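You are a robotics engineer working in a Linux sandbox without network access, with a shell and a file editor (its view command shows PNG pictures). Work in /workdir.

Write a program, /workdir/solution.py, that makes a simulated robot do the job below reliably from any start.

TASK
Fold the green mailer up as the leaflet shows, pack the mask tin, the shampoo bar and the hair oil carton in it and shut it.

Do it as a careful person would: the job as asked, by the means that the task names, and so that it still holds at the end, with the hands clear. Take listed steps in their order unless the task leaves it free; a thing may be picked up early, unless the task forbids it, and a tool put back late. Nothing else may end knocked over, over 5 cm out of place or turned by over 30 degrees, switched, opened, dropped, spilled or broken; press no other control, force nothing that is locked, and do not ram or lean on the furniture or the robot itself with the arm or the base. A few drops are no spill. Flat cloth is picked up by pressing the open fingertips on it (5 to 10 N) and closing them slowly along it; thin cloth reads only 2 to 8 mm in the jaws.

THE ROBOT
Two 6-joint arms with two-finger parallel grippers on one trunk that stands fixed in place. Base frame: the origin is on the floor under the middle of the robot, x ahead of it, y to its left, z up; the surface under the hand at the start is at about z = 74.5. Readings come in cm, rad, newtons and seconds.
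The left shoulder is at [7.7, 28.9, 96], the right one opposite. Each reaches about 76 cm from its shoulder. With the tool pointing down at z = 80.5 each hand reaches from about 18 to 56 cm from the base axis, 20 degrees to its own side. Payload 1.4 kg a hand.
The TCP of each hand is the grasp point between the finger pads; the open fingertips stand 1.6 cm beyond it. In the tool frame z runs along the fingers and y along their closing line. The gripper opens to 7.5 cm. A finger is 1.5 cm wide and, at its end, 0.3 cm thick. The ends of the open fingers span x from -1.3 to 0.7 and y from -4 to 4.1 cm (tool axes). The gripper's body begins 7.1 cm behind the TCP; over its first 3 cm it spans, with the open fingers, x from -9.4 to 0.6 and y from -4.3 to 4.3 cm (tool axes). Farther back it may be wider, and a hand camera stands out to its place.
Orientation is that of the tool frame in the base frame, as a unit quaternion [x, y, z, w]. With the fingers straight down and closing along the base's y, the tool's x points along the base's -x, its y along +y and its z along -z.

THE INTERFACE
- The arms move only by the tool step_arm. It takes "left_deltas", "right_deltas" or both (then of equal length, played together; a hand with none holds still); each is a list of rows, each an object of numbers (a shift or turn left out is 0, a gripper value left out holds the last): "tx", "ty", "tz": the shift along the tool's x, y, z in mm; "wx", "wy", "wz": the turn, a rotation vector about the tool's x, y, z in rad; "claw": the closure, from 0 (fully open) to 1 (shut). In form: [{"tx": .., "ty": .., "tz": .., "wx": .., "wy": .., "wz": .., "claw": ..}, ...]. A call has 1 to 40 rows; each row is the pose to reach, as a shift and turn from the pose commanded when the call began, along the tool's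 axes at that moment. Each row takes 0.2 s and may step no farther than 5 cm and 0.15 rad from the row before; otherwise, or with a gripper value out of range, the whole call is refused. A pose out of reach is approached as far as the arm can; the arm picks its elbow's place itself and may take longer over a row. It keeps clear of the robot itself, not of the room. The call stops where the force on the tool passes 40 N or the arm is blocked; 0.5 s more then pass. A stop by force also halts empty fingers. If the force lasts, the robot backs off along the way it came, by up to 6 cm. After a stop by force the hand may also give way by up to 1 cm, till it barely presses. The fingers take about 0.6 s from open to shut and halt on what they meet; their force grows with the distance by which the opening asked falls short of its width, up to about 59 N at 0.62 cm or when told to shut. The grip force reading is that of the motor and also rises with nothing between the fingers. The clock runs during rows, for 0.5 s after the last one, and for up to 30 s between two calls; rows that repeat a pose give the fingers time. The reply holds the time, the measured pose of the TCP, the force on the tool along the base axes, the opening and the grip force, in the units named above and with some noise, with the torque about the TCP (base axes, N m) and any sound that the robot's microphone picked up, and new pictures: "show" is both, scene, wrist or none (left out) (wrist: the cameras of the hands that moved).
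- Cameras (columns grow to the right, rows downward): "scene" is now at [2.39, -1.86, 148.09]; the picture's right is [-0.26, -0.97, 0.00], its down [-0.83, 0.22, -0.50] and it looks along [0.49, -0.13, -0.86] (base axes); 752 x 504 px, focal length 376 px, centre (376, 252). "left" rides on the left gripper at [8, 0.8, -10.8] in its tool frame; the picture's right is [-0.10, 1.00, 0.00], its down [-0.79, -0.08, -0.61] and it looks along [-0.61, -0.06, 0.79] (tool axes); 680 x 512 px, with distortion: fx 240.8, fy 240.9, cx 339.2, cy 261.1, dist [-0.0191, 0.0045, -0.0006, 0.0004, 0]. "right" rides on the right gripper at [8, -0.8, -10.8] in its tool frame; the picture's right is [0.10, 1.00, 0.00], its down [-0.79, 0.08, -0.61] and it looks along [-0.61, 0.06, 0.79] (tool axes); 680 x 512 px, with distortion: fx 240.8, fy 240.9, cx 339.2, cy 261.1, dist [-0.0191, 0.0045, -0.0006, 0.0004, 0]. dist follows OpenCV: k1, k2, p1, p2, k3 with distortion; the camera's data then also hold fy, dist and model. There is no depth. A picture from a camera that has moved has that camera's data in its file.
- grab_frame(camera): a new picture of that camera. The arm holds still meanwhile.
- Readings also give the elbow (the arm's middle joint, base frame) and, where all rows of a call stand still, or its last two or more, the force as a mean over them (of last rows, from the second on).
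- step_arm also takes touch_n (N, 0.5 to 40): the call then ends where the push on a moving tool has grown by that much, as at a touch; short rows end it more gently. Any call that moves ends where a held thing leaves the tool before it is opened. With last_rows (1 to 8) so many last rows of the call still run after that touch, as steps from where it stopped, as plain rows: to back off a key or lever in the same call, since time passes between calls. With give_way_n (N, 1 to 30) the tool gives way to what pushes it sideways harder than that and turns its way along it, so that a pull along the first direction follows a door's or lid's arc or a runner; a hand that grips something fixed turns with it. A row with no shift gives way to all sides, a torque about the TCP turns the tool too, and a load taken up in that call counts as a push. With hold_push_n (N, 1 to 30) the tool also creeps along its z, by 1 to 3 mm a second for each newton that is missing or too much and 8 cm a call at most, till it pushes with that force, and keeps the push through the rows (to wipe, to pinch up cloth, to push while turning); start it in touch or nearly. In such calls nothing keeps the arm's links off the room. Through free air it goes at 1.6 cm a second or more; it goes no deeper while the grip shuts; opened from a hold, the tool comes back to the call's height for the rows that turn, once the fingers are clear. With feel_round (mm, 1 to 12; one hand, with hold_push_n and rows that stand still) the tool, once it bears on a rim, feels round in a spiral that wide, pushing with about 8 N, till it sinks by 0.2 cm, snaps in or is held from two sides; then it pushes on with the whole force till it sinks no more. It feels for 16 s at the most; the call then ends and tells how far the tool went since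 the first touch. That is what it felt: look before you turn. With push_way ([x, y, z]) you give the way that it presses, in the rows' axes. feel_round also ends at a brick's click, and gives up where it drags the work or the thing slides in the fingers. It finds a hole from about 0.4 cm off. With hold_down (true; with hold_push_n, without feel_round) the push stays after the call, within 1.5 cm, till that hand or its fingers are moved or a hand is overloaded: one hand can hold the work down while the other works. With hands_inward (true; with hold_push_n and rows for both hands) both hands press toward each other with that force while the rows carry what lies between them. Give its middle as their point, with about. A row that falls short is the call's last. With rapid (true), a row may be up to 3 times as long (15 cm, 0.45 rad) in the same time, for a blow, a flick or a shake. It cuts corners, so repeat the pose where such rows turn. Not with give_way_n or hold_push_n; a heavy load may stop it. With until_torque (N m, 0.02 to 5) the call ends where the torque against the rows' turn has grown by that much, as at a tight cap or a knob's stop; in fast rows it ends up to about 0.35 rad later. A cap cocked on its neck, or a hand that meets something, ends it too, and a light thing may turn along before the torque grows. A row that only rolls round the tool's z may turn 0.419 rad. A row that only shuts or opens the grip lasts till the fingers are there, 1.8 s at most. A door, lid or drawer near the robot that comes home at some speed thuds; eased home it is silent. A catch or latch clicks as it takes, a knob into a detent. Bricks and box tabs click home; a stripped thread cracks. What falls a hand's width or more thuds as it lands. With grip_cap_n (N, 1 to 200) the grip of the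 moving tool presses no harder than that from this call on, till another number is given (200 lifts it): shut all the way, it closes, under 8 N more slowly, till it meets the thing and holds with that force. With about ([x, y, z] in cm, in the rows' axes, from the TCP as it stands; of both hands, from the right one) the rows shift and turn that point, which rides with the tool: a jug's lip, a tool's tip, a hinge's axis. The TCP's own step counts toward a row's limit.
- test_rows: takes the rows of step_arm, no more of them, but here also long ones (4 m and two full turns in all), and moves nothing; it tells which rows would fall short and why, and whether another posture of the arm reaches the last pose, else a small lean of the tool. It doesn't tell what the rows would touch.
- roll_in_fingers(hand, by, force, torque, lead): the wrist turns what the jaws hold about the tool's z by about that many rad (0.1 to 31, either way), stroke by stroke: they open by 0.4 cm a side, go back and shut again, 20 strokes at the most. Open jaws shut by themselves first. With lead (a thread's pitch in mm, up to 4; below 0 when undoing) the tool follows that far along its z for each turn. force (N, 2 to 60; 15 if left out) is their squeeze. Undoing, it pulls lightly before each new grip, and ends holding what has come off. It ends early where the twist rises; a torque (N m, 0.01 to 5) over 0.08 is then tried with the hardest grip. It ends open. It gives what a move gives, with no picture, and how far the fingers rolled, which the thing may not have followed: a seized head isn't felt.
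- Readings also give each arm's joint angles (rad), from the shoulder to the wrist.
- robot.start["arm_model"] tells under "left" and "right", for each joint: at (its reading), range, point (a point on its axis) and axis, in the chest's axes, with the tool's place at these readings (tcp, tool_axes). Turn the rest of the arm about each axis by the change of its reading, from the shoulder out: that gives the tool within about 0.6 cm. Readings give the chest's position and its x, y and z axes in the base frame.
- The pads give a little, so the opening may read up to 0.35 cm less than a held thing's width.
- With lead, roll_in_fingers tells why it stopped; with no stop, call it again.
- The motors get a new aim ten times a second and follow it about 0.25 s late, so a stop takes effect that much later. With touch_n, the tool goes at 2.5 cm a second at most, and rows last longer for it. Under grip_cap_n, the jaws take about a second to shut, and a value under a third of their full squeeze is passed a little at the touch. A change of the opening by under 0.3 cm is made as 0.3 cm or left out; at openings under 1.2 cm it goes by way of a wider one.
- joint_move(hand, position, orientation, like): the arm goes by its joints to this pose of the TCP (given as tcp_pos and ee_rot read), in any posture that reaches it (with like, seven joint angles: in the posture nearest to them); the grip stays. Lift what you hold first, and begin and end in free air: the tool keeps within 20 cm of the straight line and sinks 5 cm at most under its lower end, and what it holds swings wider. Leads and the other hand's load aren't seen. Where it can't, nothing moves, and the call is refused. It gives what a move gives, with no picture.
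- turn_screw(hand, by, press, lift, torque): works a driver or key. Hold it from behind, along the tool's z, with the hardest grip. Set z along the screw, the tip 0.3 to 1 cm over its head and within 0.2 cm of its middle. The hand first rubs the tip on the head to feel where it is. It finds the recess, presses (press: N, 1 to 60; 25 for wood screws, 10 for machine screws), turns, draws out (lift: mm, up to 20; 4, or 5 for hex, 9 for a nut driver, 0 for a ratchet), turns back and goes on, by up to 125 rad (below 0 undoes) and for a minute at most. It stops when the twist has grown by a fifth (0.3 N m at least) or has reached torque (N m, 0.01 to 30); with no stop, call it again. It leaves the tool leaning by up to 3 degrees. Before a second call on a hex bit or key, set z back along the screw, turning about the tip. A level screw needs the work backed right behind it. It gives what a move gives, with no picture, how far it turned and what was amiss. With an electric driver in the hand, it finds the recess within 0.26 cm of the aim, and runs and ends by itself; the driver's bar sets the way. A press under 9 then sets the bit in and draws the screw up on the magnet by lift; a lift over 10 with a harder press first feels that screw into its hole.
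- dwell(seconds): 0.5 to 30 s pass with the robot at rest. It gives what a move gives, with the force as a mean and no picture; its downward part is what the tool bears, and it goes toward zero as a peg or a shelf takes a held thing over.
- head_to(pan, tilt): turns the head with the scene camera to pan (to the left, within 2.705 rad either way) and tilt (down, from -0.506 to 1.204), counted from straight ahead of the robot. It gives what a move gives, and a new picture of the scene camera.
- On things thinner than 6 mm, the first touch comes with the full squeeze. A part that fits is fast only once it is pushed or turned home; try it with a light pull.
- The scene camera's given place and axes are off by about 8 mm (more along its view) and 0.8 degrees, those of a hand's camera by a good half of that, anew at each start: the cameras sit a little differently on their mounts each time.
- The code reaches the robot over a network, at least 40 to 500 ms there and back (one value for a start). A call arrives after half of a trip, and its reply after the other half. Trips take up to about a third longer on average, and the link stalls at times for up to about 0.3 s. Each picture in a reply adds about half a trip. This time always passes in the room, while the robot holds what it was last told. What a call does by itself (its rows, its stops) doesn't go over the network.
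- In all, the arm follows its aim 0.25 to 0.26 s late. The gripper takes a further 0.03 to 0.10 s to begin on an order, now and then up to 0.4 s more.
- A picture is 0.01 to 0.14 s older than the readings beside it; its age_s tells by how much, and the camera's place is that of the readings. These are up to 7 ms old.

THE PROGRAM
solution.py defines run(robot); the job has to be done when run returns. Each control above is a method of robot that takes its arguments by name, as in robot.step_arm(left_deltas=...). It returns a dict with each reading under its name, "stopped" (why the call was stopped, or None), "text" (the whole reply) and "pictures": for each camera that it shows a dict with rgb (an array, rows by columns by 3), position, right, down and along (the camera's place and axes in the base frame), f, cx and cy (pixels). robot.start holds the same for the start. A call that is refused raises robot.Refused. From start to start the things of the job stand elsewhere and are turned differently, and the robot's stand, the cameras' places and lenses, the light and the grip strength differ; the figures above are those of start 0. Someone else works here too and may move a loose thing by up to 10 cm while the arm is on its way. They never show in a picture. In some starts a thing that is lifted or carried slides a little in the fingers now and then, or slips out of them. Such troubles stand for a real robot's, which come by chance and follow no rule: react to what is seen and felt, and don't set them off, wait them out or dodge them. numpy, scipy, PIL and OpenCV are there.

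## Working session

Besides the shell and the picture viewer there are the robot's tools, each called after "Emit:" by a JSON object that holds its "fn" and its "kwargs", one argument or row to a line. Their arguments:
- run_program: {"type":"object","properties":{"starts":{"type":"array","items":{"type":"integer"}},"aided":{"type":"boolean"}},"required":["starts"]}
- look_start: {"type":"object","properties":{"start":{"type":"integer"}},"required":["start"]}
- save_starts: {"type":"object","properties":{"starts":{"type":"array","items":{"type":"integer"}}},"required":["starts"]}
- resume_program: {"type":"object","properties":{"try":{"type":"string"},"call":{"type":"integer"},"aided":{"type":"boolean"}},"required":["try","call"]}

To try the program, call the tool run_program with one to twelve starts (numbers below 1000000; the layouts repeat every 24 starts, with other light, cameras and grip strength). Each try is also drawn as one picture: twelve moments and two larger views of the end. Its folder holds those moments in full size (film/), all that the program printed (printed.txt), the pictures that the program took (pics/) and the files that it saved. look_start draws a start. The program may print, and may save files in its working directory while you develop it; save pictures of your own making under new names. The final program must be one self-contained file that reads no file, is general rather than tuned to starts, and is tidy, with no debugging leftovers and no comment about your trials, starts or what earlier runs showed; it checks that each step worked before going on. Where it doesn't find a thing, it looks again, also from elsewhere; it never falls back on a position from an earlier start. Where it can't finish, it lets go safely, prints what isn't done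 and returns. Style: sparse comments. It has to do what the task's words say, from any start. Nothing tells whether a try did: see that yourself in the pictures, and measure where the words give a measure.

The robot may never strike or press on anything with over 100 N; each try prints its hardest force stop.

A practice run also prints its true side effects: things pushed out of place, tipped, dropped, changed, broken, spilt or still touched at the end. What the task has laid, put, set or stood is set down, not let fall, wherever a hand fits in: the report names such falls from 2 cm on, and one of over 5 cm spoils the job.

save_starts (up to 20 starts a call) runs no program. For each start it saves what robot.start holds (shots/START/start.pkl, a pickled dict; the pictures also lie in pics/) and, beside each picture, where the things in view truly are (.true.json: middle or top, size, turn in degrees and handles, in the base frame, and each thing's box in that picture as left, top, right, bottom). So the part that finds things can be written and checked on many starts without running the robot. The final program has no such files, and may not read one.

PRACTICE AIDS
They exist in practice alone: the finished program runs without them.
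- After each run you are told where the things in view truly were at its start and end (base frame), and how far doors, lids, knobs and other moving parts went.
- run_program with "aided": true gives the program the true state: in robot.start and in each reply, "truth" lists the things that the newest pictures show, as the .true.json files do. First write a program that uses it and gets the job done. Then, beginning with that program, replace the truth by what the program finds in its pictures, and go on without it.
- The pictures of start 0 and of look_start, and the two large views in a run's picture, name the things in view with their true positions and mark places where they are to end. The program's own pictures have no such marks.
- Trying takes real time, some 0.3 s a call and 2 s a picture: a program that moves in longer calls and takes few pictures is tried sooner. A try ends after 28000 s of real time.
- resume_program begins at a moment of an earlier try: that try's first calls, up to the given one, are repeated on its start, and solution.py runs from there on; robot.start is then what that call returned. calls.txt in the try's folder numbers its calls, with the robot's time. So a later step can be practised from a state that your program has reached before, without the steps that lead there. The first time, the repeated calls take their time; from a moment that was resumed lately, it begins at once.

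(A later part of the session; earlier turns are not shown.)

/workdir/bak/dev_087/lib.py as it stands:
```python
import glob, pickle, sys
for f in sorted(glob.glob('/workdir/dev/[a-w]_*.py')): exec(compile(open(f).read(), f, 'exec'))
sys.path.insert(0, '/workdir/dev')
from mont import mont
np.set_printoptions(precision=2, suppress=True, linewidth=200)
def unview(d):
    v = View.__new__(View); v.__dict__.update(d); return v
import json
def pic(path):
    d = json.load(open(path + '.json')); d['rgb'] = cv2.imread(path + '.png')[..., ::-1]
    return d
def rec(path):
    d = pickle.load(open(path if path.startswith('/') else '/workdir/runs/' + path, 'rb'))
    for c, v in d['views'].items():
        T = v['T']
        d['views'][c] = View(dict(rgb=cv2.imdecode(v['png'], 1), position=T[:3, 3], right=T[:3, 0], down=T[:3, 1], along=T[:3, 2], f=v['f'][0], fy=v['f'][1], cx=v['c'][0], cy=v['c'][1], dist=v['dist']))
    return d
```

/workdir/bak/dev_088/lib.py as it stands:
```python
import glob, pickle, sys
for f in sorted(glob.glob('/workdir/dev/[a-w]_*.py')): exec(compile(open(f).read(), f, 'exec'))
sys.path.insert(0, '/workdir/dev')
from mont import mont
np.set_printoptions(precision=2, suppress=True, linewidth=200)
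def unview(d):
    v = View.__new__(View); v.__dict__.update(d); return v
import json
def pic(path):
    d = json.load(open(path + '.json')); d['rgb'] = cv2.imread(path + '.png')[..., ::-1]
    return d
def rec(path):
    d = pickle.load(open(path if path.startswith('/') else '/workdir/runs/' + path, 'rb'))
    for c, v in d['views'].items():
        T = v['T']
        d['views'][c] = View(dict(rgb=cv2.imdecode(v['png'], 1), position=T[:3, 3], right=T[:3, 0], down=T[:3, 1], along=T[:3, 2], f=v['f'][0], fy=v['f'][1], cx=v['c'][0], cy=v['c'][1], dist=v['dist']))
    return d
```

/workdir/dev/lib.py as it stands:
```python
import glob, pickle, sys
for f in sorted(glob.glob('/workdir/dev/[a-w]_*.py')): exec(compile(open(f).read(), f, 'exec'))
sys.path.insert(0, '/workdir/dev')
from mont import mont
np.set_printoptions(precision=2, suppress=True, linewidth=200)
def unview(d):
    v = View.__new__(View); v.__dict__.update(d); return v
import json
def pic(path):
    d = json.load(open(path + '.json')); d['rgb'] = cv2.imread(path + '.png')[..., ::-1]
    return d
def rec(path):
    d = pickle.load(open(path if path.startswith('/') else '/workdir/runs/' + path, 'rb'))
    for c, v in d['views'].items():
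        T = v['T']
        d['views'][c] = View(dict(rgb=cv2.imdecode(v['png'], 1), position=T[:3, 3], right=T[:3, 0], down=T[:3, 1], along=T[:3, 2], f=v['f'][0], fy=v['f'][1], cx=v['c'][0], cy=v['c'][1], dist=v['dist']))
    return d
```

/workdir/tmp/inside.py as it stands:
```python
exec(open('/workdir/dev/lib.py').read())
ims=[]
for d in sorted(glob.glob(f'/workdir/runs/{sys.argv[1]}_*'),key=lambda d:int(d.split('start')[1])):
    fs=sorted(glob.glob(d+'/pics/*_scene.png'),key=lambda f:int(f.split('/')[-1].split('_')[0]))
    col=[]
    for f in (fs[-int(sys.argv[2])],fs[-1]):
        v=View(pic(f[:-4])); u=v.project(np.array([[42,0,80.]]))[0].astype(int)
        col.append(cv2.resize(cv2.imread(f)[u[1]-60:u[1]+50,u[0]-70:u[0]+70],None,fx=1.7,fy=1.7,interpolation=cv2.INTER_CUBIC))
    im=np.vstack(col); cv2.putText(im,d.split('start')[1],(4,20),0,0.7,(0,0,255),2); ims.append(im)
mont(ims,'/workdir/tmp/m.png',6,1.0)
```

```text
truly, parts that move: green mailer right front ear turns from 90 (shut) to 0 (open) degrees: -0 at the start, -0 to 157.2 on the way, 89.5 at the end; green mailer left front ear turns from 90 (shut) to 0 (open) degrees: -0 at the start, -0 to 156.8 on the way, 89.5 at the end; green mailer right outer wall turns from 90 (shut) to 0 (open) degrees: -0 at the start, -0 to 90.4 on the way, 89.6 at the end; green mailer right wall top turns from 90 (shut) to 0 (open) degrees: 0 at the start, -0.1 to 98.1 on the way, 89.8 at the end; green mailer front wall turns from 90 (shut) to 0 (open) degrees: 0 at the start, 0 to 103.3 on the way, 89.3 at the end; green mailer right inner wall turns from 90 (shut) to 0 (open) degrees: 0 at the start, 0 to 108.6 on the way, 89.6 at the end; green mailer left wall top turns from 90 (shut) to 0 (open) degrees: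 0 at the start, 0 to 98.1 on the way, 90.8 at the end; green mailer left inner wall turns from 90 (shut) to 0 (open) degrees: 0 at the start, 0 to 111.1 on the way, 88.5 at the end
Trying to set the shampoo bar aside: stopped in row 7 (left hand): the held thing left the tool; the commanded pose is now the measured one.
The mailer is folded, packed and shut.

start 102: the program ran to its end; ended at 1300 s after 571 calls; force stops 0; side effects: none; picture: runs/097_start102/film.png
truly, at the start (base frame, cm): green mailer middle [44.0, -8.5, 74.6], turned -1.0 degrees; mask tin middle [52.8, -29.9, 75.7], turned -41.0 degrees; green mailer inside top [44.0, -8.1, 74.8], turned -1.0 degrees; shampoo bar middle [34.7, 27.6, 75.5], turned -108.0 degrees; hair oil carton middle [59.1, 24.8, 75.6], turned -104.0 degrees; green mailer left outer wall middle [31.0, -8.4, 74.6], turned to -0.0 degrees (shut 90.0, open 0.0); green mailer left wall top middle [27.5, -8.3, 74.6], turned to 0.0 degrees (shut 90.0, open 0.0); green mailer left front ear middle [31.9, -17.0, 74.6], turned to -0.0 degrees (shut 90.0, open 0.0); green mailer left inner wall middle [24.0, -8.3, 74.6], turned to 0.0 degrees (shut 90.0, open 0.0); green mailer tuck flap middle [44.2, 17.2, 74.6], turned to -0.0 degrees (shut 90.0, open 0.0); green mailer left lid wing middle [33.1, 9.1, 74.6], turned to 0.0 degrees (shut 90.0, open 0.0); green mailer left back ear middle [32.0, 0.3, 74.6], turned to 0.0 degrees (shut 90.0, open 0.0); green mailer lid middle [44.1, 9.0, 74.6], turned to -0.0 degrees (shut 90.0, open 0.0); green mailer front wall middle [43.9, -17.3, 74.6], turned to 0.0 degrees (shut 90.0, open 0.0); green mailer back wall middle [44.0, 0.3, 74.6], turned to -0.0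 degrees (shut 90.0, open 0.0); green mailer right lid wing middle [55.1, 8.9, 74.6], turned to 0.0 degrees (shut 90.0, open 0.0)
truly, at the end (base frame, cm): green mailer left wall top middle [41.7, 8.9, 80.9], turned to 91.1 degrees (shut 90.0, open 0.0); green mailer right wall top middle [41.8, -10.2, 81.0], turned to 90.3 degrees (shut 90.0, open 0.0); green mailer left outer wall middle [41.7, 9.2, 77.8], turned to 89.6 degrees (shut 90.0, open 0.0); green mailer right outer wall middle [41.8, -10.5, 77.8], turned to 89.6 degrees (shut 90.0, open 0.0); green mailer left lid wing middle [41.8, 7.9, 78.4], turned to 93.3 degrees (shut 90.0, open 0.0); green mailer left inner wall middle [41.7, 8.5, 77.8], turned to 88.2 degrees (shut 90.0, open 0.0); green mailer right lid wing middle [41.9, -9.3, 78.4], turned to 90.7 degrees (shut 90.0, open 0.0); green mailer right inner wall middle [41.8, -9.8, 77.8], turned to 89.0 degrees (shut 90.0, open 0.0); green mailer lid middle [41.8, -0.7, 80.7], turned to 91.2 degrees (shut 90.0, open 0.0); green mailer front wall middle [36.1, -0.7, 77.8], turned to 89.2 degrees (shut 90.0, open 0.0); green mailer back wall middle [47.4, -0.6, 77.8], turned to 91.2 degrees (shut 90.0, open 0.0)
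truly, parts that move: green mailer left outer wall turns from 90 (shut) to 0 (open) degrees: -0 at the start, -0 to 90.4 on the way, 89.6 at the end; green mailer left wall top turns from 90 (shut) to 0 (open) degrees: 0 at the start, 0 to 98.1 on the way, 91.1 at the end; green mailer left front ear turns from 90 (shut) to 0 (open) degrees: -0 at the start, -0 to 159.5 on the way, 89.5 at the end; green mailer left inner wall turns from 90 (shut) to 0 (open) degrees: 0 at the start, 0 to 104.5 on the way, 88.2 at the end; green mailer tuck flap turns from 90 (shut) to 0 (open) degrees: -0 at the start, -0 to 131.9 on the way, 88.4 at the end; green mailer left lid wing turns from 90 (shut) to 0 (open) degrees: 0 at the start, 0 to 157.3 on the way, 93.3 at the end; green mailer left back ear turns from 90 (shut) to 0 (open) degrees: 0 at the start, -2.7 to 147.3 on the way, 89.5 at the end; green mailer lid turns from 90 (shut) to 0 (open) degrees: -0 at the start, -11.7 to 91.2 on the way, 91.2 at the end
The mailer is folded, packed and shut.

start 105: the program ran to its end; ended at 1507 s after 610 calls; force stops 0; side effects: none; picture: runs/097_start105/film.png
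truly, at the start (base frame, cm): green mailer middle [48.8, -10.5, 74.6], turned -141.0 degrees; mask tin middle [33.9, -40.1, 75.7], turned 163.0 degrees; green mailer inside top [49.1, -10.8, 74.8], turned -141.0 degrees; shampoo bar middle [43.7, 17.5, 75.5], turned 42.0 degrees; hair oil carton middle [48.0, 28.3, 75.6], turned 104.0 degrees; green mailer right inner wall middle [33.4, -23.1, 74.6], turned to 0.0 degrees (shut 90.0, open 0.0); green mailer right wall top middle [36.1, -20.9, 74.6], turned to 0.0 degrees (shut 90.0, open 0.0); green mailer right outer wall middle [38.8, -18.7, 74.6], turned to -0.0 degrees (shut 90.0, open 0.0); green mailer right front ear middle [34.1, -11.4, 74.6], turned to -0.0 degrees (shut 90.0, open 0.0); green mailer right back ear middle [45.0, -24.8, 74.6], turned to 0.0 degrees (shut 90.0, open 0.0); green mailer front wall middle [43.3, -3.7, 74.6], turned to 0.0 degrees (shut 90.0, open 0.0); green mailer right lid wing middle [51.4, -31.0, 74.6], turned to 0.0 degrees (shut 90.0, open 0.0); green mailer back wall middle [54.4, -17.3, 74.6], turned to -0.0 degrees (shut 90.0, open 0.0); green mailer lid middle [59.9, -24.0, 74.6], turned to -0.0 degrees (shut 90.0, open 0.0); green mailer left front ear middle [52.6, 3.8, 74.6], turned to -0.0 degrees (shut 90.0, open 0.0); green mailer left outer wall middle [58.9, -2.3, 74.6], turned to -0.0 degrees (shut 90.0, open 0.0)
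truly, at the end (base frame, cm): green mailer left wall top middle [40.9, 10.0, 80.9], turned to 90.4 degrees (shut 90.0, open 0.0); green mailer right wall top middle [41.0, -9.0, 81.0], turned to 90.1 degrees (shut 90.0, open 0.0); green mailer right outer wall middle [41.0, -9.4, 77.8], turned to 89.6 degrees (shut 90.0, open 0.0); green mailer left outer wall middle [40.9, 10.4, 77.8], turned to 89.6 degrees (shut 90.0, open 0.0); green mailer left lid wing middle [41.0, 9.1, 78.4], turned to 91.9 degrees (shut 90.0, open 0.0); green mailer right lid wing middle [41.1, -8.0, 78.4], turned to 94.5 degrees (shut 90.0, open 0.0); green mailer right inner wall middle [41.0, -8.6, 77.9], turned to 89.3 degrees (shut 90.0, open 0.0); green mailer left inner wall middle [40.9, 9.6, 77.8], turned to 88.9 degrees (shut 90.0, open 0.0); green mailer lid middle [40.9, 0.5, 80.7], turned to 91.3 degrees (shut 90.0, open 0.0); green mailer front wall middle [35.2, 0.5, 77.8], turned to 89.3 degrees (shut 90.0, open 0.0); green mailer back wall middle [46.5, 0.5, 77.8], turned to 91.1 degrees (shut 90.0, open 0.0)
truly, parts that move: green mailer right inner wall turns from 90 (shut) to 0 (open) degrees: 0 at the start, 0 to 109.2 on the way, 89.3 at the end; green mailer right wall top turns from 90 (shut) to 0 (open) degrees: 0 at the start, -0.2 to 98 on the way, 90.1 at the end; green mailer right outer wall turns from 90 (shut) to 0 (open) degrees: -0 at the start, -0 to 90.4 on the way, 89.6 at the end; green mailer right front ear turns from 90 (shut) to 0 (open) degrees: -0 at the start, -0 to 160 on the way, 89.5 at the end; green mailer right back ear turns from 90 (shut) to 0 (open) degrees: 0 at the start, -1.6 to 148.7 on the way, 89.5 at the end; green mailer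 front wall turns from 90 (shut) to 0 (open) degrees: 0 at the start, 0 to 103.9 on the way, 89.3 at the end; green mailer right lid wing turns from 90 (shut) to 0 (open) degrees: 0 at the start, 0 to 160.2 on the way, 94.5 at the end; green mailer back wall turns from 90 (shut) to 0 (open) degrees: -0 at the start, -0 to 135.2 on the way, 91.1 at the end
The mailer is folded, packed and shut.

start 109: the program ran to its end; ended at 1338 s after 573 calls; force stops 1, the hardest at 40 N; side effects: none; picture: runs/097_start109/film.png
truly, at the start (base frame, cm): green mailer middle [38.9, -7.1, 74.6], turned -90.0 degrees; mask tin middle [38.2, -43.1, 75.7], turned 57.0 degrees; green mailer inside top [39.3, -7.1, 74.8], turned -90.0 degrees; shampoo bar middle [55.9, 18.4, 75.5], turned -15.0 degrees; hair oil carton middle [60.5, 10.7, 75.6], turned 95.0 degrees; green mailer right inner wall middle [38.7, -27.0, 74.6], turned to 0.0 degrees (shut 90.0, open 0.0); green mailer right wall top middle [38.8, -23.6, 74.6], turned to 0.0 degrees (shut 90.0, open 0.0); green mailer right outer wall middle [38.8, -20.1, 74.6], turned to -0.0 degrees (shut 90.0, open 0.0); green mailer right front ear middle [30.2, -19.0, 74.6], turned to -0.0 degrees (shut 90.0, open 0.0); green mailer right back ear middle [47.5, -19.2, 74.6], turned to 0.0 degrees (shut 90.0, open 0.0); green mailer right lid wing middle [56.3, -18.3, 74.6], turned to 0.0 degrees (shut 90.0, open 0.0); green mailer front wall middle [30.1, -7.0, 74.6], turned to 0.0 degrees (shut 90.0, open 0.0); green mailer back wall middle [47.7, -7.2, 74.6], turned to -0.0 degrees (shut 90.0, open 0.0); green mailer lid middle [56.4, -7.2, 74.6], turned to -0.0 degrees (shut 90.0, open 0.0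); green mailer left front ear middle [30.4, 5.0, 74.6], turned to -0.0 degrees (shut 90.0, open 0.0); green mailer left outer wall middle [39.0, 5.9, 74.6], turned to -0.0 degrees (shut 90.0, open 0.0)
truly, at the end (base frame, cm): green mailer right wall top middle [42.6, -9.2, 81.0], turned to 89.7 degrees (shut 90.0, open 0.0); green mailer left wall top middle [43.6, 9.8, 80.9], turned to 90.8 degrees (shut 90.0, open 0.0); green mailer right outer wall middle [42.6, -9.6, 77.8], turned to 89.6 degrees (shut 90.0, open 0.0); green mailer right lid wing middle [42.7, -8.3, 78.4], turned to 92.7 degrees (shut 90.0, open 0.0); green mailer right inner wall middle [42.6, -8.8, 77.9], turned to 89.7 degrees (shut 90.0, open 0.0); green mailer left outer wall middle [43.6, 10.1, 77.8], turned to 89.6 degrees (shut 90.0, open 0.0); green mailer left lid wing middle [43.6, 9.0, 78.4], turned to 89.0 degrees (shut 90.0, open 0.0); green mailer left inner wall middle [43.6, 9.4, 77.8], turned to 88.5 degrees (shut 90.0, open 0.0); green mailer lid middle [43.1, 0.3, 80.7], turned to 91.2 degrees (shut 90.0, open 0.0); green mailer front wall middle [37.4, 0.6, 77.8], turned to 89.2 degrees (shut 90.0, open 0.0); green mailer back wall middle [48.7, 0.0, 77.8], turned to 91.2 degrees (shut 90.0, open 0.0)
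truly, parts that move: green mailer right inner wall turns from 90 (shut) to 0 (open) degrees: 0 at the start, 0 to 111 on the way, 89.7 at the end; green mailer right wall top turns from 90 (shut) to 0 (open) degrees: 0 at the start, -0.1 to 98 on the way, 89.7 at the end; green mailer right outer wall turns from 90 (shut) to 0 (open) degrees: -0 at the start, -0 to 90.4 on the way, 89.6 at the end; green mailer right front ear turns from 90 (shut) to 0 (open) degrees: -0 at the start, -0 to 158.5 on the way, 89.5 at the end; green mailer right back ear turns from 90 (shut) to 0 (open) degrees: 0 at the start, -3.3 to 148.2 on the way, 90 at the end; green mailer right lid wing turns from 90 (shut) to 0 (open) degrees: 0 at the start, 0 to 159 on the way, 92.7 at the end; green mailer front wall turns from 90 (shut) to 0 (open) degrees: 0 at the start, 0 to 103 on the way, 89.2 at the end; green mailer back wall turns from 90 (shut) to 0 (open) degrees: -0 at the start, -0 to 136.3 on the way, 91.2 at the end
The mailer is folded, packed and shut.

start 110: the program ran to its end; ended at 1401 s after 593 calls; force stops 0; side effects: none; picture: runs/097_start110/film.png
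truly, at the start (base frame, cm): green mailer middle [36.2, -9.0, 74.6], turned -83.0 degrees; mask tin middle [54.5, -31.1, 75.7], turned -11.0 degrees; green mailer inside top [36.6, -9.0, 74.8], turned -83.0 degrees; shampoo bar middle [37.8, 22.1, 75.5], turned -149.0 degrees; hair oil carton middle [46.7, 16.9, 75.6], turned 153.0 degrees; green mailer left inner wall middle [33.9, 10.7, 74.6], turned to 0.0 degrees (shut 90.0, open 0.0); green mailer left wall top middle [34.3, 7.3, 74.6], turned to 0.0 degrees (shut 90.0, open 0.0); green mailer left outer wall middle [34.7, 3.9, 74.6], turned to -0.0 degrees (shut 90.0, open 0.0); green mailer left front ear middle [26.2, 1.9, 74.6], turned to -0.0 degrees (shut 90.0, open 0.0); green mailer front wall middle [27.5, -10.1, 74.6], turned to 0.0 degrees (shut 90.0, open 0.0); green mailer right front ear middle [29.0, -22.0, 74.6], turned to -0.0 degrees (shut 90.0, open 0.0); green mailer left back ear middle [43.4, 3.9, 74.6], turned to 0.0 degrees (shut 90.0, open 0.0); green mailer right outer wall middle [37.7, -22.0, 74.6], turned to -0.0 degrees (shut 90.0, open 0.0); green mailer right wall top middle [38.1, -25.4, 74.6], turned to 0.0 degrees (shut 90.0, open 0.0); green mailer back wall middle [44.9, -8.0, 74.6], turned to -0.0 degrees (shut 90.0, open 0.0); green mailer right back ear middle [46.2, -19.9, 74.6], turned to 0.0 degrees (shut 90.0, open 0.0)
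truly, at the end (base frame, cm): green mailer right wall top middle [42.6, -9.4, 81.0], turned to 89.6 degrees (shut 90.0, open 0.0); green mailer left wall top middle [44.5, 9.5, 80.9], turned to 91.0 degrees (shut 90.0, open 0.0); green mailer right outer wall middle [42.6, -9.7, 77.8], turned to 89.6 degrees (shut 90.0, open 0.0); green mailer right lid wing middle [42.8, -8.6, 78.4], turned to 90.9 degrees (shut 90.0, open 0.0); green mailer right inner wall middle [42.6, -9.0, 77.9], turned to 89.7 degrees (shut 90.0, open 0.0); green mailer left outer wall middle [44.5, 9.9, 77.8], turned to 89.6 degrees (shut 90.0, open 0.0); green mailer left lid wing middle [44.5, 8.7, 78.4], turned to 89.0 degrees (shut 90.0, open 0.0); green mailer left inner wall middle [44.5, 9.2, 77.8], turned to 88.3 degrees (shut 90.0, open 0.0); green mailer lid middle [43.6, 0.1, 80.7], turned to 91.2 degrees (shut 90.0, open 0.0); green mailer front wall middle [37.9, 0.6, 77.8], turned to 89.2 degrees (shut 90.0, open 0.0); green mailer back wall middle [49.1, -0.5, 77.8], turned to 91.2 degrees (shut 90.0, open 0.0)
truly, parts that move: green mailer left inner wall turns from 90 (shut) to 0 (open) degrees: 0 at the start, 0 to 109.5 on the way, 88.3 at the end; green mailer left wall top turns from 90 (shut) to 0 (open) degrees: 0 at the start, 0 to 98 on the way, 91 at the end; green mailer left outer wall turns from 90 (shut) to 0 (open) degrees: -0 at the start, -0 to 90.4 on the way, 89.6 at the end; green mailer left front ear turns from 90 (shut) to 0 (open) degrees: -0 at the start, -0 to 157.4 on the way, 89.5 at the end; green mailer front wall turns from 90 (shut) to 0 (open) degrees: 0 at the start, 0 to 103.6 on the way, 89.2 at the end; green mailer right front ear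 turns from 90 (shut) to 0 (open) degrees: -0 at the start, -0 to 158.4 on the way, 89.5 at the end; green mailer left back ear turns from 90 (shut) to 0 (open) degrees: 0 at the start, -2.1 to 145.8 on the way, 89.5 at the end; green mailer right outer wall turns from 90 (shut) to 0 (open) degrees: -0 at the start, -0 to 90.4 on the way, 89.6 at the end
The mailer is folded, packed and shut.

start 111: the program ran to its end; ended at 1333 s after 590 calls; force stops 0; side effects: none; picture: runs/097_start111/film.png
truly, at the start (base frame, cm): green mailer middle [48.5, 4.2, 74.6], turned -62.0 degrees; mask tin middle [47.4, -20.6, 75.7], turned -39.0 degrees; green mailer inside top [48.8, 4.4, 74.8], turned -62.0 degrees; shampoo bar middle [48.9, 31.9, 75.5], turned 123.0 degrees; hair oil carton middle [69.4, 33.8, 75.6], turned 67.0 degrees; green mailer front wall middle [40.7, 0.1, 74.6], turned to 0.0 degrees (shut 90.0, open 0.0); green mailer right front ear middle [46.4, -10.5, 74.6], turned to -0.0 degrees (shut 90.0, open 0.0); green mailer left front ear middle [35.2, 10.8, 74.6], turned to -0.0 degrees (shut 90.0, open 0.0); green mailer right outer wall middle [54.5, -7.3, 74.6], turned to -0.0 degrees (shut 90.0, open 0.0); green mailer left outer wall middle [42.4, 15.7, 74.6], turned to -0.0 degrees (shut 90.0, open 0.0); green mailer right wall top middle [56.1, -10.4, 74.6], turned to 0.0 degrees (shut 90.0, open 0.0); green mailer left wall top middle [40.8, 18.8, 74.6], turned to 0.0 degrees (shut 90.0, open 0.0); green mailer right inner wall middle [57.7, -13.5, 74.6], turned to 0.0 degrees (shut 90.0, open 0.0); green mailer left inner wall middle [39.2, 21.8, 74.6], turned to 0.0 degrees (shut 90.0, open 0.0); green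 mailer back wall middle [56.3, 8.3, 74.6], turned to -0.0 degrees (shut 90.0, open 0.0); green mailer right back ear middle [61.7, -2.4, 74.6], turned to 0.0 degrees (shut 90.0, open 0.0)
truly, at the end (base frame, cm): green mailer left wall top middle [42.8, 12.0, 80.9], turned to 90.8 degrees (shut 90.0, open 0.0); green mailer left outer wall middle [42.7, 12.3, 77.8], turned to 89.6 degrees (shut 90.0, open 0.0); green mailer left lid wing middle [42.8, 11.0, 78.4], turned to 93.3 degrees (shut 90.0, open 0.0); green mailer left inner wall middle [42.8, 11.6, 77.8], turned to 88.5 degrees (shut 90.0, open 0.0); green mailer right wall top middle [42.8, -7.1, 81.0], turned to 89.8 degrees (shut 90.0, open 0.0); green mailer lid middle [42.8, 2.5, 80.7], turned to 91.2 degrees (shut 90.0, open 0.0); green mailer right outer wall middle [42.8, -7.4, 77.8], turned to 89.6 degrees (shut 90.0, open 0.0); green mailer right inner wall middle [42.8, -6.7, 77.9], turned to 89.6 degrees (shut 90.0, open 0.0); green mailer right lid wing middle [42.9, -6.1, 78.4], turned to 94.1 degrees (shut 90.0, open 0.0); green mailer front wall middle [37.1, 2.4, 77.8], turned to 89.2 degrees (shut 90.0, open 0.0); green mailer back wall middle [48.4, 2.5, 77.8], turned to 91.2 degrees (shut 90.0, open 0.0)
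truly, parts that move: green mailer front wall turns from 90 (shut) to 0 (open) degrees: 0 at the start, 0 to 103.3 on the way, 89.2 at the end; green mailer right front ear turns from 90 (shut) to 0 (open) degrees: -0 at the start, -0 to 158.8 on the way, 89.5 at the end; green mailer left front ear turns from 90 (shut) to 0 (open) degrees: -0 at the start, -0 to 160.4 on the way, 89.5 at the end; green mailer right outer wall turns from 90 (shut) to 0 (open) degrees: -0 at the start, -0 to 90.4 on the way, 89.6 at the end; green mailer left outer wall turns from 90 (shut) to 0 (open) degrees: -0 at the start, -0.8 to 90.4 on the way, 89.6 at the end; green mailer right wall top turns from 90 (shut) to 0 (open) degrees: 0 at the start, 0 to 98 on the way, 89.8 at the end; green mailer left wall top turns from 90 (shut) to 0 (open) degrees: 0 at the start, 0 to 97.9 on the way, 90.8 at the end; green mailer right inner wall turns from 90 (shut) to 0 (open) degrees: 0 at the start, 0 to 109.1 on the way, 89.6 at the end
The mailer is folded, packed and shut.

start 113: the program ran to its end; ended at 1540 s after 614 calls; force stops 0; side effects: none; picture: runs/097_start113/film.png
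truly, at the start (base frame, cm): green mailer middle [36.0, 4.7, 74.6], turned -114.0 degrees; mask tin middle [34.1, -28.0, 75.7], turned -47.0 degrees; green mailer inside top [36.4, 4.6, 74.8], turned -114.0 degrees; shampoo bar middle [43.5, 33.7, 75.5], turned 55.0 degrees; hair oil carton middle [31.3, 34.4, 75.6], turned -137.0 degrees; green mailer right front ear middle [23.2, -2.8, 74.6], turned to -0.0 degrees (shut 90.0, open 0.0); green mailer right outer wall middle [30.8, -7.2, 74.6], turned to -0.0 degrees (shut 90.0, open 0.0); green mailer right wall top middle [29.4, -10.4, 74.6], turned to 0.0 degrees (shut 90.0, open 0.0); green mailer right inner wall middle [28.0, -13.5, 74.6], turned to 0.0 degrees (shut 90.0, open 0.0); green mailer front wall middle [27.9, 8.3, 74.6], turned to 0.0 degrees (shut 90.0, open 0.0); green mailer right back ear middle [39.1, -9.7, 74.6], turned to 0.0 degrees (shut 90.0, open 0.0); green mailer left front ear middle [32.8, 19.2, 74.6], turned to -0.0 degrees (shut 90.0, open 0.0); green mailer back wall middle [44.1, 1.2, 74.6], turned to -0.0 degrees (shut 90.0, open 0.0); green mailer left wall top middle [42.6, 19.9, 74.6], turned to 0.0 degrees (shut 90.0, open 0.0); green mailer left inner wall middle [44.0, 23.0, 74.6], turned to 0.0 degrees (shut 90.0, open 0.0); green mailer left outer wall middle [41.2, 16.7, 74.6], turned to -0.0 degrees (shut 90.0, open 0.0)
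truly, at the end (base frame, cm): green mailer right wall top middle [40.3, -9.9, 81.0], turned to 90.0 degrees (shut 90.0, open 0.0); green mailer left wall top middle [41.3, 9.1, 81.0], turned to 90.3 degrees (shut 90.0, open 0.0); green mailer right outer wall middle [40.3, -10.2, 77.8], turned to 89.6 degrees (shut 90.0, open 0.0); green mailer right lid wing middle [40.5, -9.0, 78.4], turned to 92.5 degrees (shut 90.0, open 0.0); green mailer right inner wall middle [40.3, -9.5, 77.9], turned to 89.4 degrees (shut 90.0, open 0.0); green mailer left outer wall middle [41.3, 9.4, 77.8], turned to 89.6 degrees (shut 90.0, open 0.0); green mailer left lid wing middle [41.3, 8.3, 78.4], turned to 90.4 degrees (shut 90.0, open 0.0); green mailer left inner wall middle [41.3, 8.7, 77.8], turned to 89.1 degrees (shut 90.0, open 0.0); green mailer lid middle [40.8, -0.4, 80.7], turned to 91.2 degrees (shut 90.0, open 0.0); green mailer front wall middle [35.1, -0.1, 77.8], turned to 89.2 degrees (shut 90.0, open 0.0); green mailer back wall middle [46.4, -0.7, 77.8], turned to 91.2 degrees (shut 90.0, open 0.0)
truly, parts that move: green mailer right front ear turns from 90 (shut) to 0 (open) degrees: -0 at the start, -0 to 161.2 on the way, 89.5 at the end; green mailer right outer wall turns from 90 (shut) to 0 (open) degrees: -0 at the start, -0 to 90.4 on the way, 89.6 at the end; green mailer right wall top turns from 90 (shut) to 0 (open) degrees: 0 at the start, -0.1 to 98.1 on the way, 90 at the end; green mailer right inner wall turns from 90 (shut) to 0 (open) degrees: 0 at the start, 0 to 110.4 on the way, 89.4 at the end; green mailer front wall turns from 90 (shut) to 0 (open) degrees: 0 at the start, 0 to 103.1 on the way, 89.2 at the end; green mailer right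 back ear turns from 90 (shut) to 0 (open) degrees: 0 at the start, -1.7 to 151.6 on the way, 90 at the end; green mailer left front ear turns from 90 (shut) to 0 (open) degrees: -0 at the start, -0 to 158.8 on the way, 89.5 at the end; green mailer back wall turns from 90 (shut) to 0 (open) degrees: -0 at the start, -0 to 135.3 on the way, 91.2 at the end
The mailer is folded, packed and shut.

start 115: the program ran to its end; ended at 1228 s after 569 calls; force stops 0; side effects: none; picture: runs/097_start115/film.png
truly, at the start (base frame, cm): green mailer middle [46.1, -0.7, 74.6], turned -76.0 degrees; mask tin middle [65.2, -27.9, 75.7], turned 84.0 degrees; green mailer inside top [46.5, -0.6, 74.8], turned -76.0 degrees; shampoo bar middle [36.1, 26.1, 75.5], turned 105.0 degrees; hair oil carton middle [75.9, 14.9, 75.6], turned 178.0 degrees; green mailer right front ear middle [40.5, -14.4, 74.6], turned to -0.0 degrees (shut 90.0, open 0.0); green mailer left inner wall middle [41.5, 18.6, 74.6], turned to 0.0 degrees (shut 90.0, open 0.0); green mailer left wall top middle [42.3, 15.3, 74.6], turned to 0.0 degrees (shut 90.0, open 0.0); green mailer left front ear middle [34.9, 8.9, 74.6], turned to -0.0 degrees (shut 90.0, open 0.0); green mailer left outer wall middle [43.1, 11.9, 74.6], turned to -0.0 degrees (shut 90.0, open 0.0); green mailer right wall top middle [50.0, -16.7, 74.6], turned to 0.0 degrees (shut 90.0, open 0.0); green mailer right outer wall middle [49.2, -13.4, 74.6], turned to -0.0 degrees (shut 90.0, open 0.0); green mailer right inner wall middle [50.8, -20.1, 74.6], turned to 0.0 degrees (shut 90.0, open 0.0); green mailer front wall middle [37.6, -2.8, 74.6], turned to 0.0 degrees (shut 90.0, open 0.0);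 green mailer left back ear middle [51.8, 13.0, 74.6], turned to 0.0 degrees (shut 90.0, open 0.0); green mailer right back ear middle [57.4, -10.3, 74.6], turned to 0.0 degrees (shut 90.0, open 0.0)
truly, at the end (base frame, cm): green mailer right wall top middle [39.4, -9.6, 81.0], turned to 89.8 degrees (shut 90.0, open 0.0); green mailer left wall top middle [38.7, 9.4, 80.9], turned to 90.9 degrees (shut 90.0, open 0.0); green mailer right outer wall middle [39.5, -9.9, 77.8], turned to 89.6 degrees (shut 90.0, open 0.0); green mailer right lid wing middle [39.5, -8.7, 78.4], turned to 93.1 degrees (shut 90.0, open 0.0); green mailer right inner wall middle [39.4, -9.2, 77.9], turned to 89.5 degrees (shut 90.0, open 0.0); green mailer left outer wall middle [38.7, 9.8, 77.8], turned to 89.6 degrees (shut 90.0, open 0.0); green mailer left lid wing middle [38.8, 8.6, 78.4], turned to 90.1 degrees (shut 90.0, open 0.0); green mailer left inner wall middle [38.7, 9.0, 77.8], turned to 88.5 degrees (shut 90.0, open 0.0); green mailer lid middle [39.1, -0.1, 80.7], turned to 91.2 degrees (shut 90.0, open 0.0); green mailer front wall middle [33.4, -0.3, 77.8], turned to 89.2 degrees (shut 90.0, open 0.0); green mailer back wall middle [44.6, 0.1, 77.8], turned to 91.2 degrees (shut 90.0, open 0.0)
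truly, parts that move: green mailer right front ear turns from 90 (shut) to 0 (open) degrees: -0 at the start, -0 to 158.4 on the way, 89.5 at the end; green mailer left inner wall turns from 90 (shut) to 0 (open) degrees: 0 at the start, 0 to 107.3 on the way, 88.5 at the end; green mailer left wall top turns from 90 (shut) to 0 (open) degrees: 0 at the start, 0 to 98.2 on the way, 90.9 at the end; green mailer left front ear turns from 90 (shut) to 0 (open) degrees: -0 at the start, -0 to 158.9 on the way, 89.5 at the end; green mailer left outer wall turns from 90 (shut) to 0 (open) degrees: -0 at the start, -0.1 to 90.4 on the way, 89.6 at the end; green mailer right wall top turns from 90 (shut) to 0 (open) degrees: 0 at the start, -0.1 to 98.1 on the way, 89.8 at the end; green mailer right outer wall turns from 90 (shut) to 0 (open) degrees: -0 at the start, -0 to 90.4 on the way, 89.6 at the end; green mailer right inner wall turns from 90 (shut) to 0 (open) degrees: 0 at the start, 0 to 110.3 on the way, 89.5 at the end
The mailer is folded, packed and shut.

start 117: the program ran to its end; ended at 1347 s after 617 calls; force stops 0; side effects: none; picture: runs/097_start117/film.png
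truly, at the start (base frame, cm): green mailer middle [38.9, 7.0, 74.6], turned -94.0 degrees; mask tin middle [52.3, -25.5, 75.7], turned -134.0 degrees; green mailer inside top [39.3, 7.0, 74.8], turned -94.0 degrees; shampoo bar middle [51.9, 30.2, 75.5], turned 41.0 degrees; hair oil carton middle [57.6, 23.5, 75.6], turned 82.0 degrees; green mailer right front ear middle [29.4, -4.4, 74.6], turned to -0.0 degrees (shut 90.0, open 0.0); green mailer right wall top middle [37.8, -9.5, 74.6], turned to 0.0 degrees (shut 90.0, open 0.0); green mailer right outer wall middle [38.0, -6.0, 74.6], turned to -0.0 degrees (shut 90.0, open 0.0); green mailer right inner wall middle [37.6, -12.9, 74.6], turned to 0.0 degrees (shut 90.0, open 0.0); green mailer right back ear middle [46.7, -5.5, 74.6], turned to 0.0 degrees (shut 90.0, open 0.0); green mailer front wall middle [30.1, 7.6, 74.6], turned to 0.0 degrees (shut 90.0, open 0.0); green mailer back wall middle [47.7, 6.4, 74.6], turned to -0.0 degrees (shut 90.0, open 0.0); green mailer right lid wing middle [55.6, -5.2, 74.6], turned to 0.0 degrees (shut 90.0, open 0.0); green mailer left front ear middle [31.0, 19.5, 74.6], turned to -0.0 degrees (shut 90.0, open 0.0); green mailer lid middle [56.3, 5.9, 74.6], turned to -0.0 degrees (shut 90.0, open 0.0); green mailer left outer wall middle [39.7, 20.0, 74.6], turned to -0.0 degrees (shut 90.0, open 0.0)
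truly, at the end (base frame, cm): green mailer left wall top middle [44.1, 11.3, 80.9], turned to 91.1 degrees (shut 90.0, open 0.0); green mailer right wall top middle [43.2, -7.7, 81.0], turned to 89.9 degrees (shut 90.0, open 0.0); green mailer left outer wall middle [44.1, 11.7, 77.8], turned to 89.6 degrees (shut 90.0, open 0.0); green mailer left lid wing middle [44.1, 10.3, 78.4], turned to 94.6 degrees (shut 90.0, open 0.0); green mailer left inner wall middle [44.1, 11.0, 77.8], turned to 88.3 degrees (shut 90.0, open 0.0); green mailer right outer wall middle [43.1, -8.0, 77.8], turned to 89.6 degrees (shut 90.0, open 0.0); green mailer right lid wing middle [43.3, -6.7, 78.4], turned to 92.9 degrees (shut 90.0, open 0.0); green mailer right inner wall middle [43.2, -7.3, 77.9], turned to 89.4 degrees (shut 90.0, open 0.0); green mailer lid middle [43.7, 1.8, 80.7], turned to 91.2 degrees (shut 90.0, open 0.0); green mailer front wall middle [37.9, 2.1, 77.8], turned to 89.2 degrees (shut 90.0, open 0.0); green mailer back wall middle [49.2, 1.6, 77.8], turned to 91.2 degrees (shut 90.0, open 0.0)
truly, parts that move: green mailer right front ear turns from 90 (shut) to 0 (open) degrees: -0 at the start, -0 to 157.9 on the way, 89.5 at the end; green mailer right wall top turns from 90 (shut) to 0 (open) degrees: 0 at the start, -0.1 to 98.6 on the way, 89.9 at the end; green mailer right outer wall turns from 90 (shut) to 0 (open) degrees: -0 at the start, -0 to 90.4 on the way, 89.6 at the end; green mailer right inner wall turns from 90 (shut) to 0 (open) degrees: 0 at the start, 0 to 110.7 on the way, 89.4 at the end; green mailer right back ear turns from 90 (shut) to 0 (open) degrees: 0 at the start, -1.4 to 152.8 on the way, 89.5 at the end; green mailer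 front wall turns from 90 (shut) to 0 (open) degrees: 0 at the start, 0 to 103.6 on the way, 89.2 at the end; green mailer back wall turns from 90 (shut) to 0 (open) degrees: -0 at the start, -0 to 135.1 on the way, 91.2 at the end; green mailer right lid wing turns from 90 (shut) to 0 (open) degrees: 0 at the start, 0 to 162.8 on the way, 92.9 at the end
The mailer is folded, packed and shut.

start 118: the program ran to its end; ended at 1214 s after 568 calls; force stops 0; side effects: none; picture: runs/097_start118/film.png
truly, at the start (base frame, cm): green mailer middle [45.8, -5.0, 74.6], turned -76.0 degrees; mask tin middle [59.1, -42.6, 75.7], turned -19.0 degrees; green mailer inside top [46.2, -4.9, 74.8], turned -76.0 degrees; shampoo bar middle [41.6, 26.6, 75.5], turned 74.0 degrees; hair oil carton middle [54.2, 17.8, 75.6], turned -41.0 degrees; green mailer left front ear middle [34.4, 4.5, 74.6], turned to -0.0 degrees (shut 90.0, open 0.0); green mailer left inner wall middle [40.8, 14.3, 74.6], turned to 0.0 degrees (shut 90.0, open 0.0); green mailer left wall top middle [41.7, 11.0, 74.6], turned to 0.0 degrees (shut 90.0, open 0.0); green mailer left outer wall middle [42.6, 7.6, 74.6], turned to -0.0 degrees (shut 90.0, open 0.0); green mailer right front ear middle [40.4, -18.8, 74.6], turned to -0.0 degrees (shut 90.0, open 0.0); green mailer front wall middle [37.3, -7.2, 74.6], turned to 0.0 degrees (shut 90.0, open 0.0); green mailer left back ear middle [51.2, 8.8, 74.6], turned to 0.0 degrees (shut 90.0, open 0.0); green mailer right outer wall middle [49.0, -17.6, 74.6], turned to -0.0 degrees (shut 90.0, open 0.0); green mailer right wall top middle [49.9, -20.9, 74.6], turned to 0.0 degrees (shut 90.0, open 0.0); green mailer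 right inner wall middle [50.8, -24.3, 74.6], turned to 0.0 degrees (shut 90.0, open 0.0); green mailer back wall middle [54.3, -2.8, 74.6], turned to -0.0 degrees (shut 90.0, open 0.0)
truly, at the end (base frame, cm): green mailer right wall top middle [41.6, -8.3, 81.0], turned to 90.0 degrees (shut 90.0, open 0.0); green mailer left wall top middle [42.9, 10.7, 80.9], turned to 90.7 degrees (shut 90.0, open 0.0); green mailer right outer wall middle [41.6, -8.6, 77.8], turned to 89.6 degrees (shut 90.0, open 0.0); green mailer left outer wall middle [42.9, 11.1, 77.8], turned to 89.6 degrees (shut 90.0, open 0.0); green mailer right lid wing middle [41.8, -7.3, 78.4], turned to 95.0 degrees (shut 90.0, open 0.0); green mailer right inner wall middle [41.6, -7.9, 77.9], turned to 89.3 degrees (shut 90.0, open 0.0); green mailer left lid wing middle [42.9, 9.8, 78.4], turned to 91.4 degrees (shut 90.0, open 0.0); green mailer left inner wall middle [42.8, 10.3, 77.8], turned to 88.6 degrees (shut 90.0, open 0.0); green mailer lid middle [42.3, 1.2, 80.7], turned to 91.2 degrees (shut 90.0, open 0.0); green mailer front wall middle [36.6, 1.6, 77.8], turned to 89.2 degrees (shut 90.0, open 0.0); green mailer back wall middle [47.8, 0.9, 77.8], turned to 91.2 degrees (shut 90.0, open 0.0)
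truly, parts that move: green mailer left front ear turns from 90 (shut) to 0 (open) degrees: -0 at the start, -0 to 158.3 on the way, 89.5 at the end; green mailer left inner wall turns from 90 (shut) to 0 (open) degrees: 0 at the start, 0 to 105 on the way, 88.6 at the end; green mailer left wall top turns from 90 (shut) to 0 (open) degrees: 0 at the start, 0 to 97.7 on the way, 90.7 at the end; green mailer left outer wall turns from 90 (shut) to 0 (open) degrees: -0 at the start, -0 to 90.4 on the way, 89.6 at the end; green mailer right front ear turns from 90 (shut) to 0 (open) degrees: -0 at the start, -0 to 159.1 on the way, 89.5 at the end; green mailer front wall turns from 90 (shut) to 0 (open) degrees: 0 at the start, 0 to 103 on the way, 89.2 at the end; green mailer left back ear turns from 90 (shut) to 0 (open) degrees: 0 at the start, -0.7 to 143.2 on the way, 89.5 at the end; green mailer right outer wall turns from 90 (shut) to 0 (open) degrees: -0 at the start, -0 to 90.4 on the way, 89.6 at the end
The mailer is folded, packed and shut.
```

```bash
cd /workdir && cmp solution.py bak/final_d.py && echo same && python3 tmp/inside.py 097 5 && wc -l solution.py && grep -n "open(\|truth\|pickle\|imwrite\|\.save(" solution.py | head
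```

```text
same
2193 solution.py
204:    """What lies between readings and truth: joint offsets, sag under load, and the seats of camera and shoulder."""
```

View /workdir/tmp/m.png

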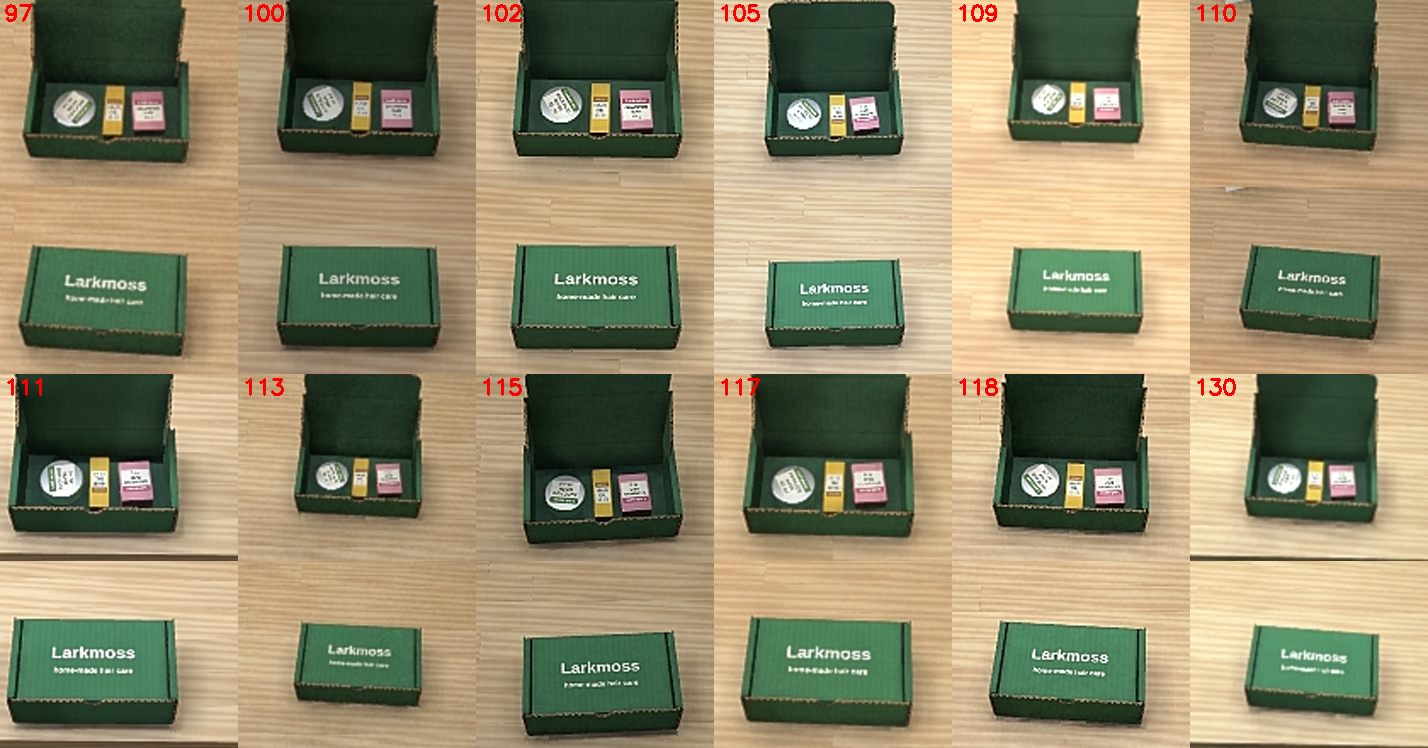

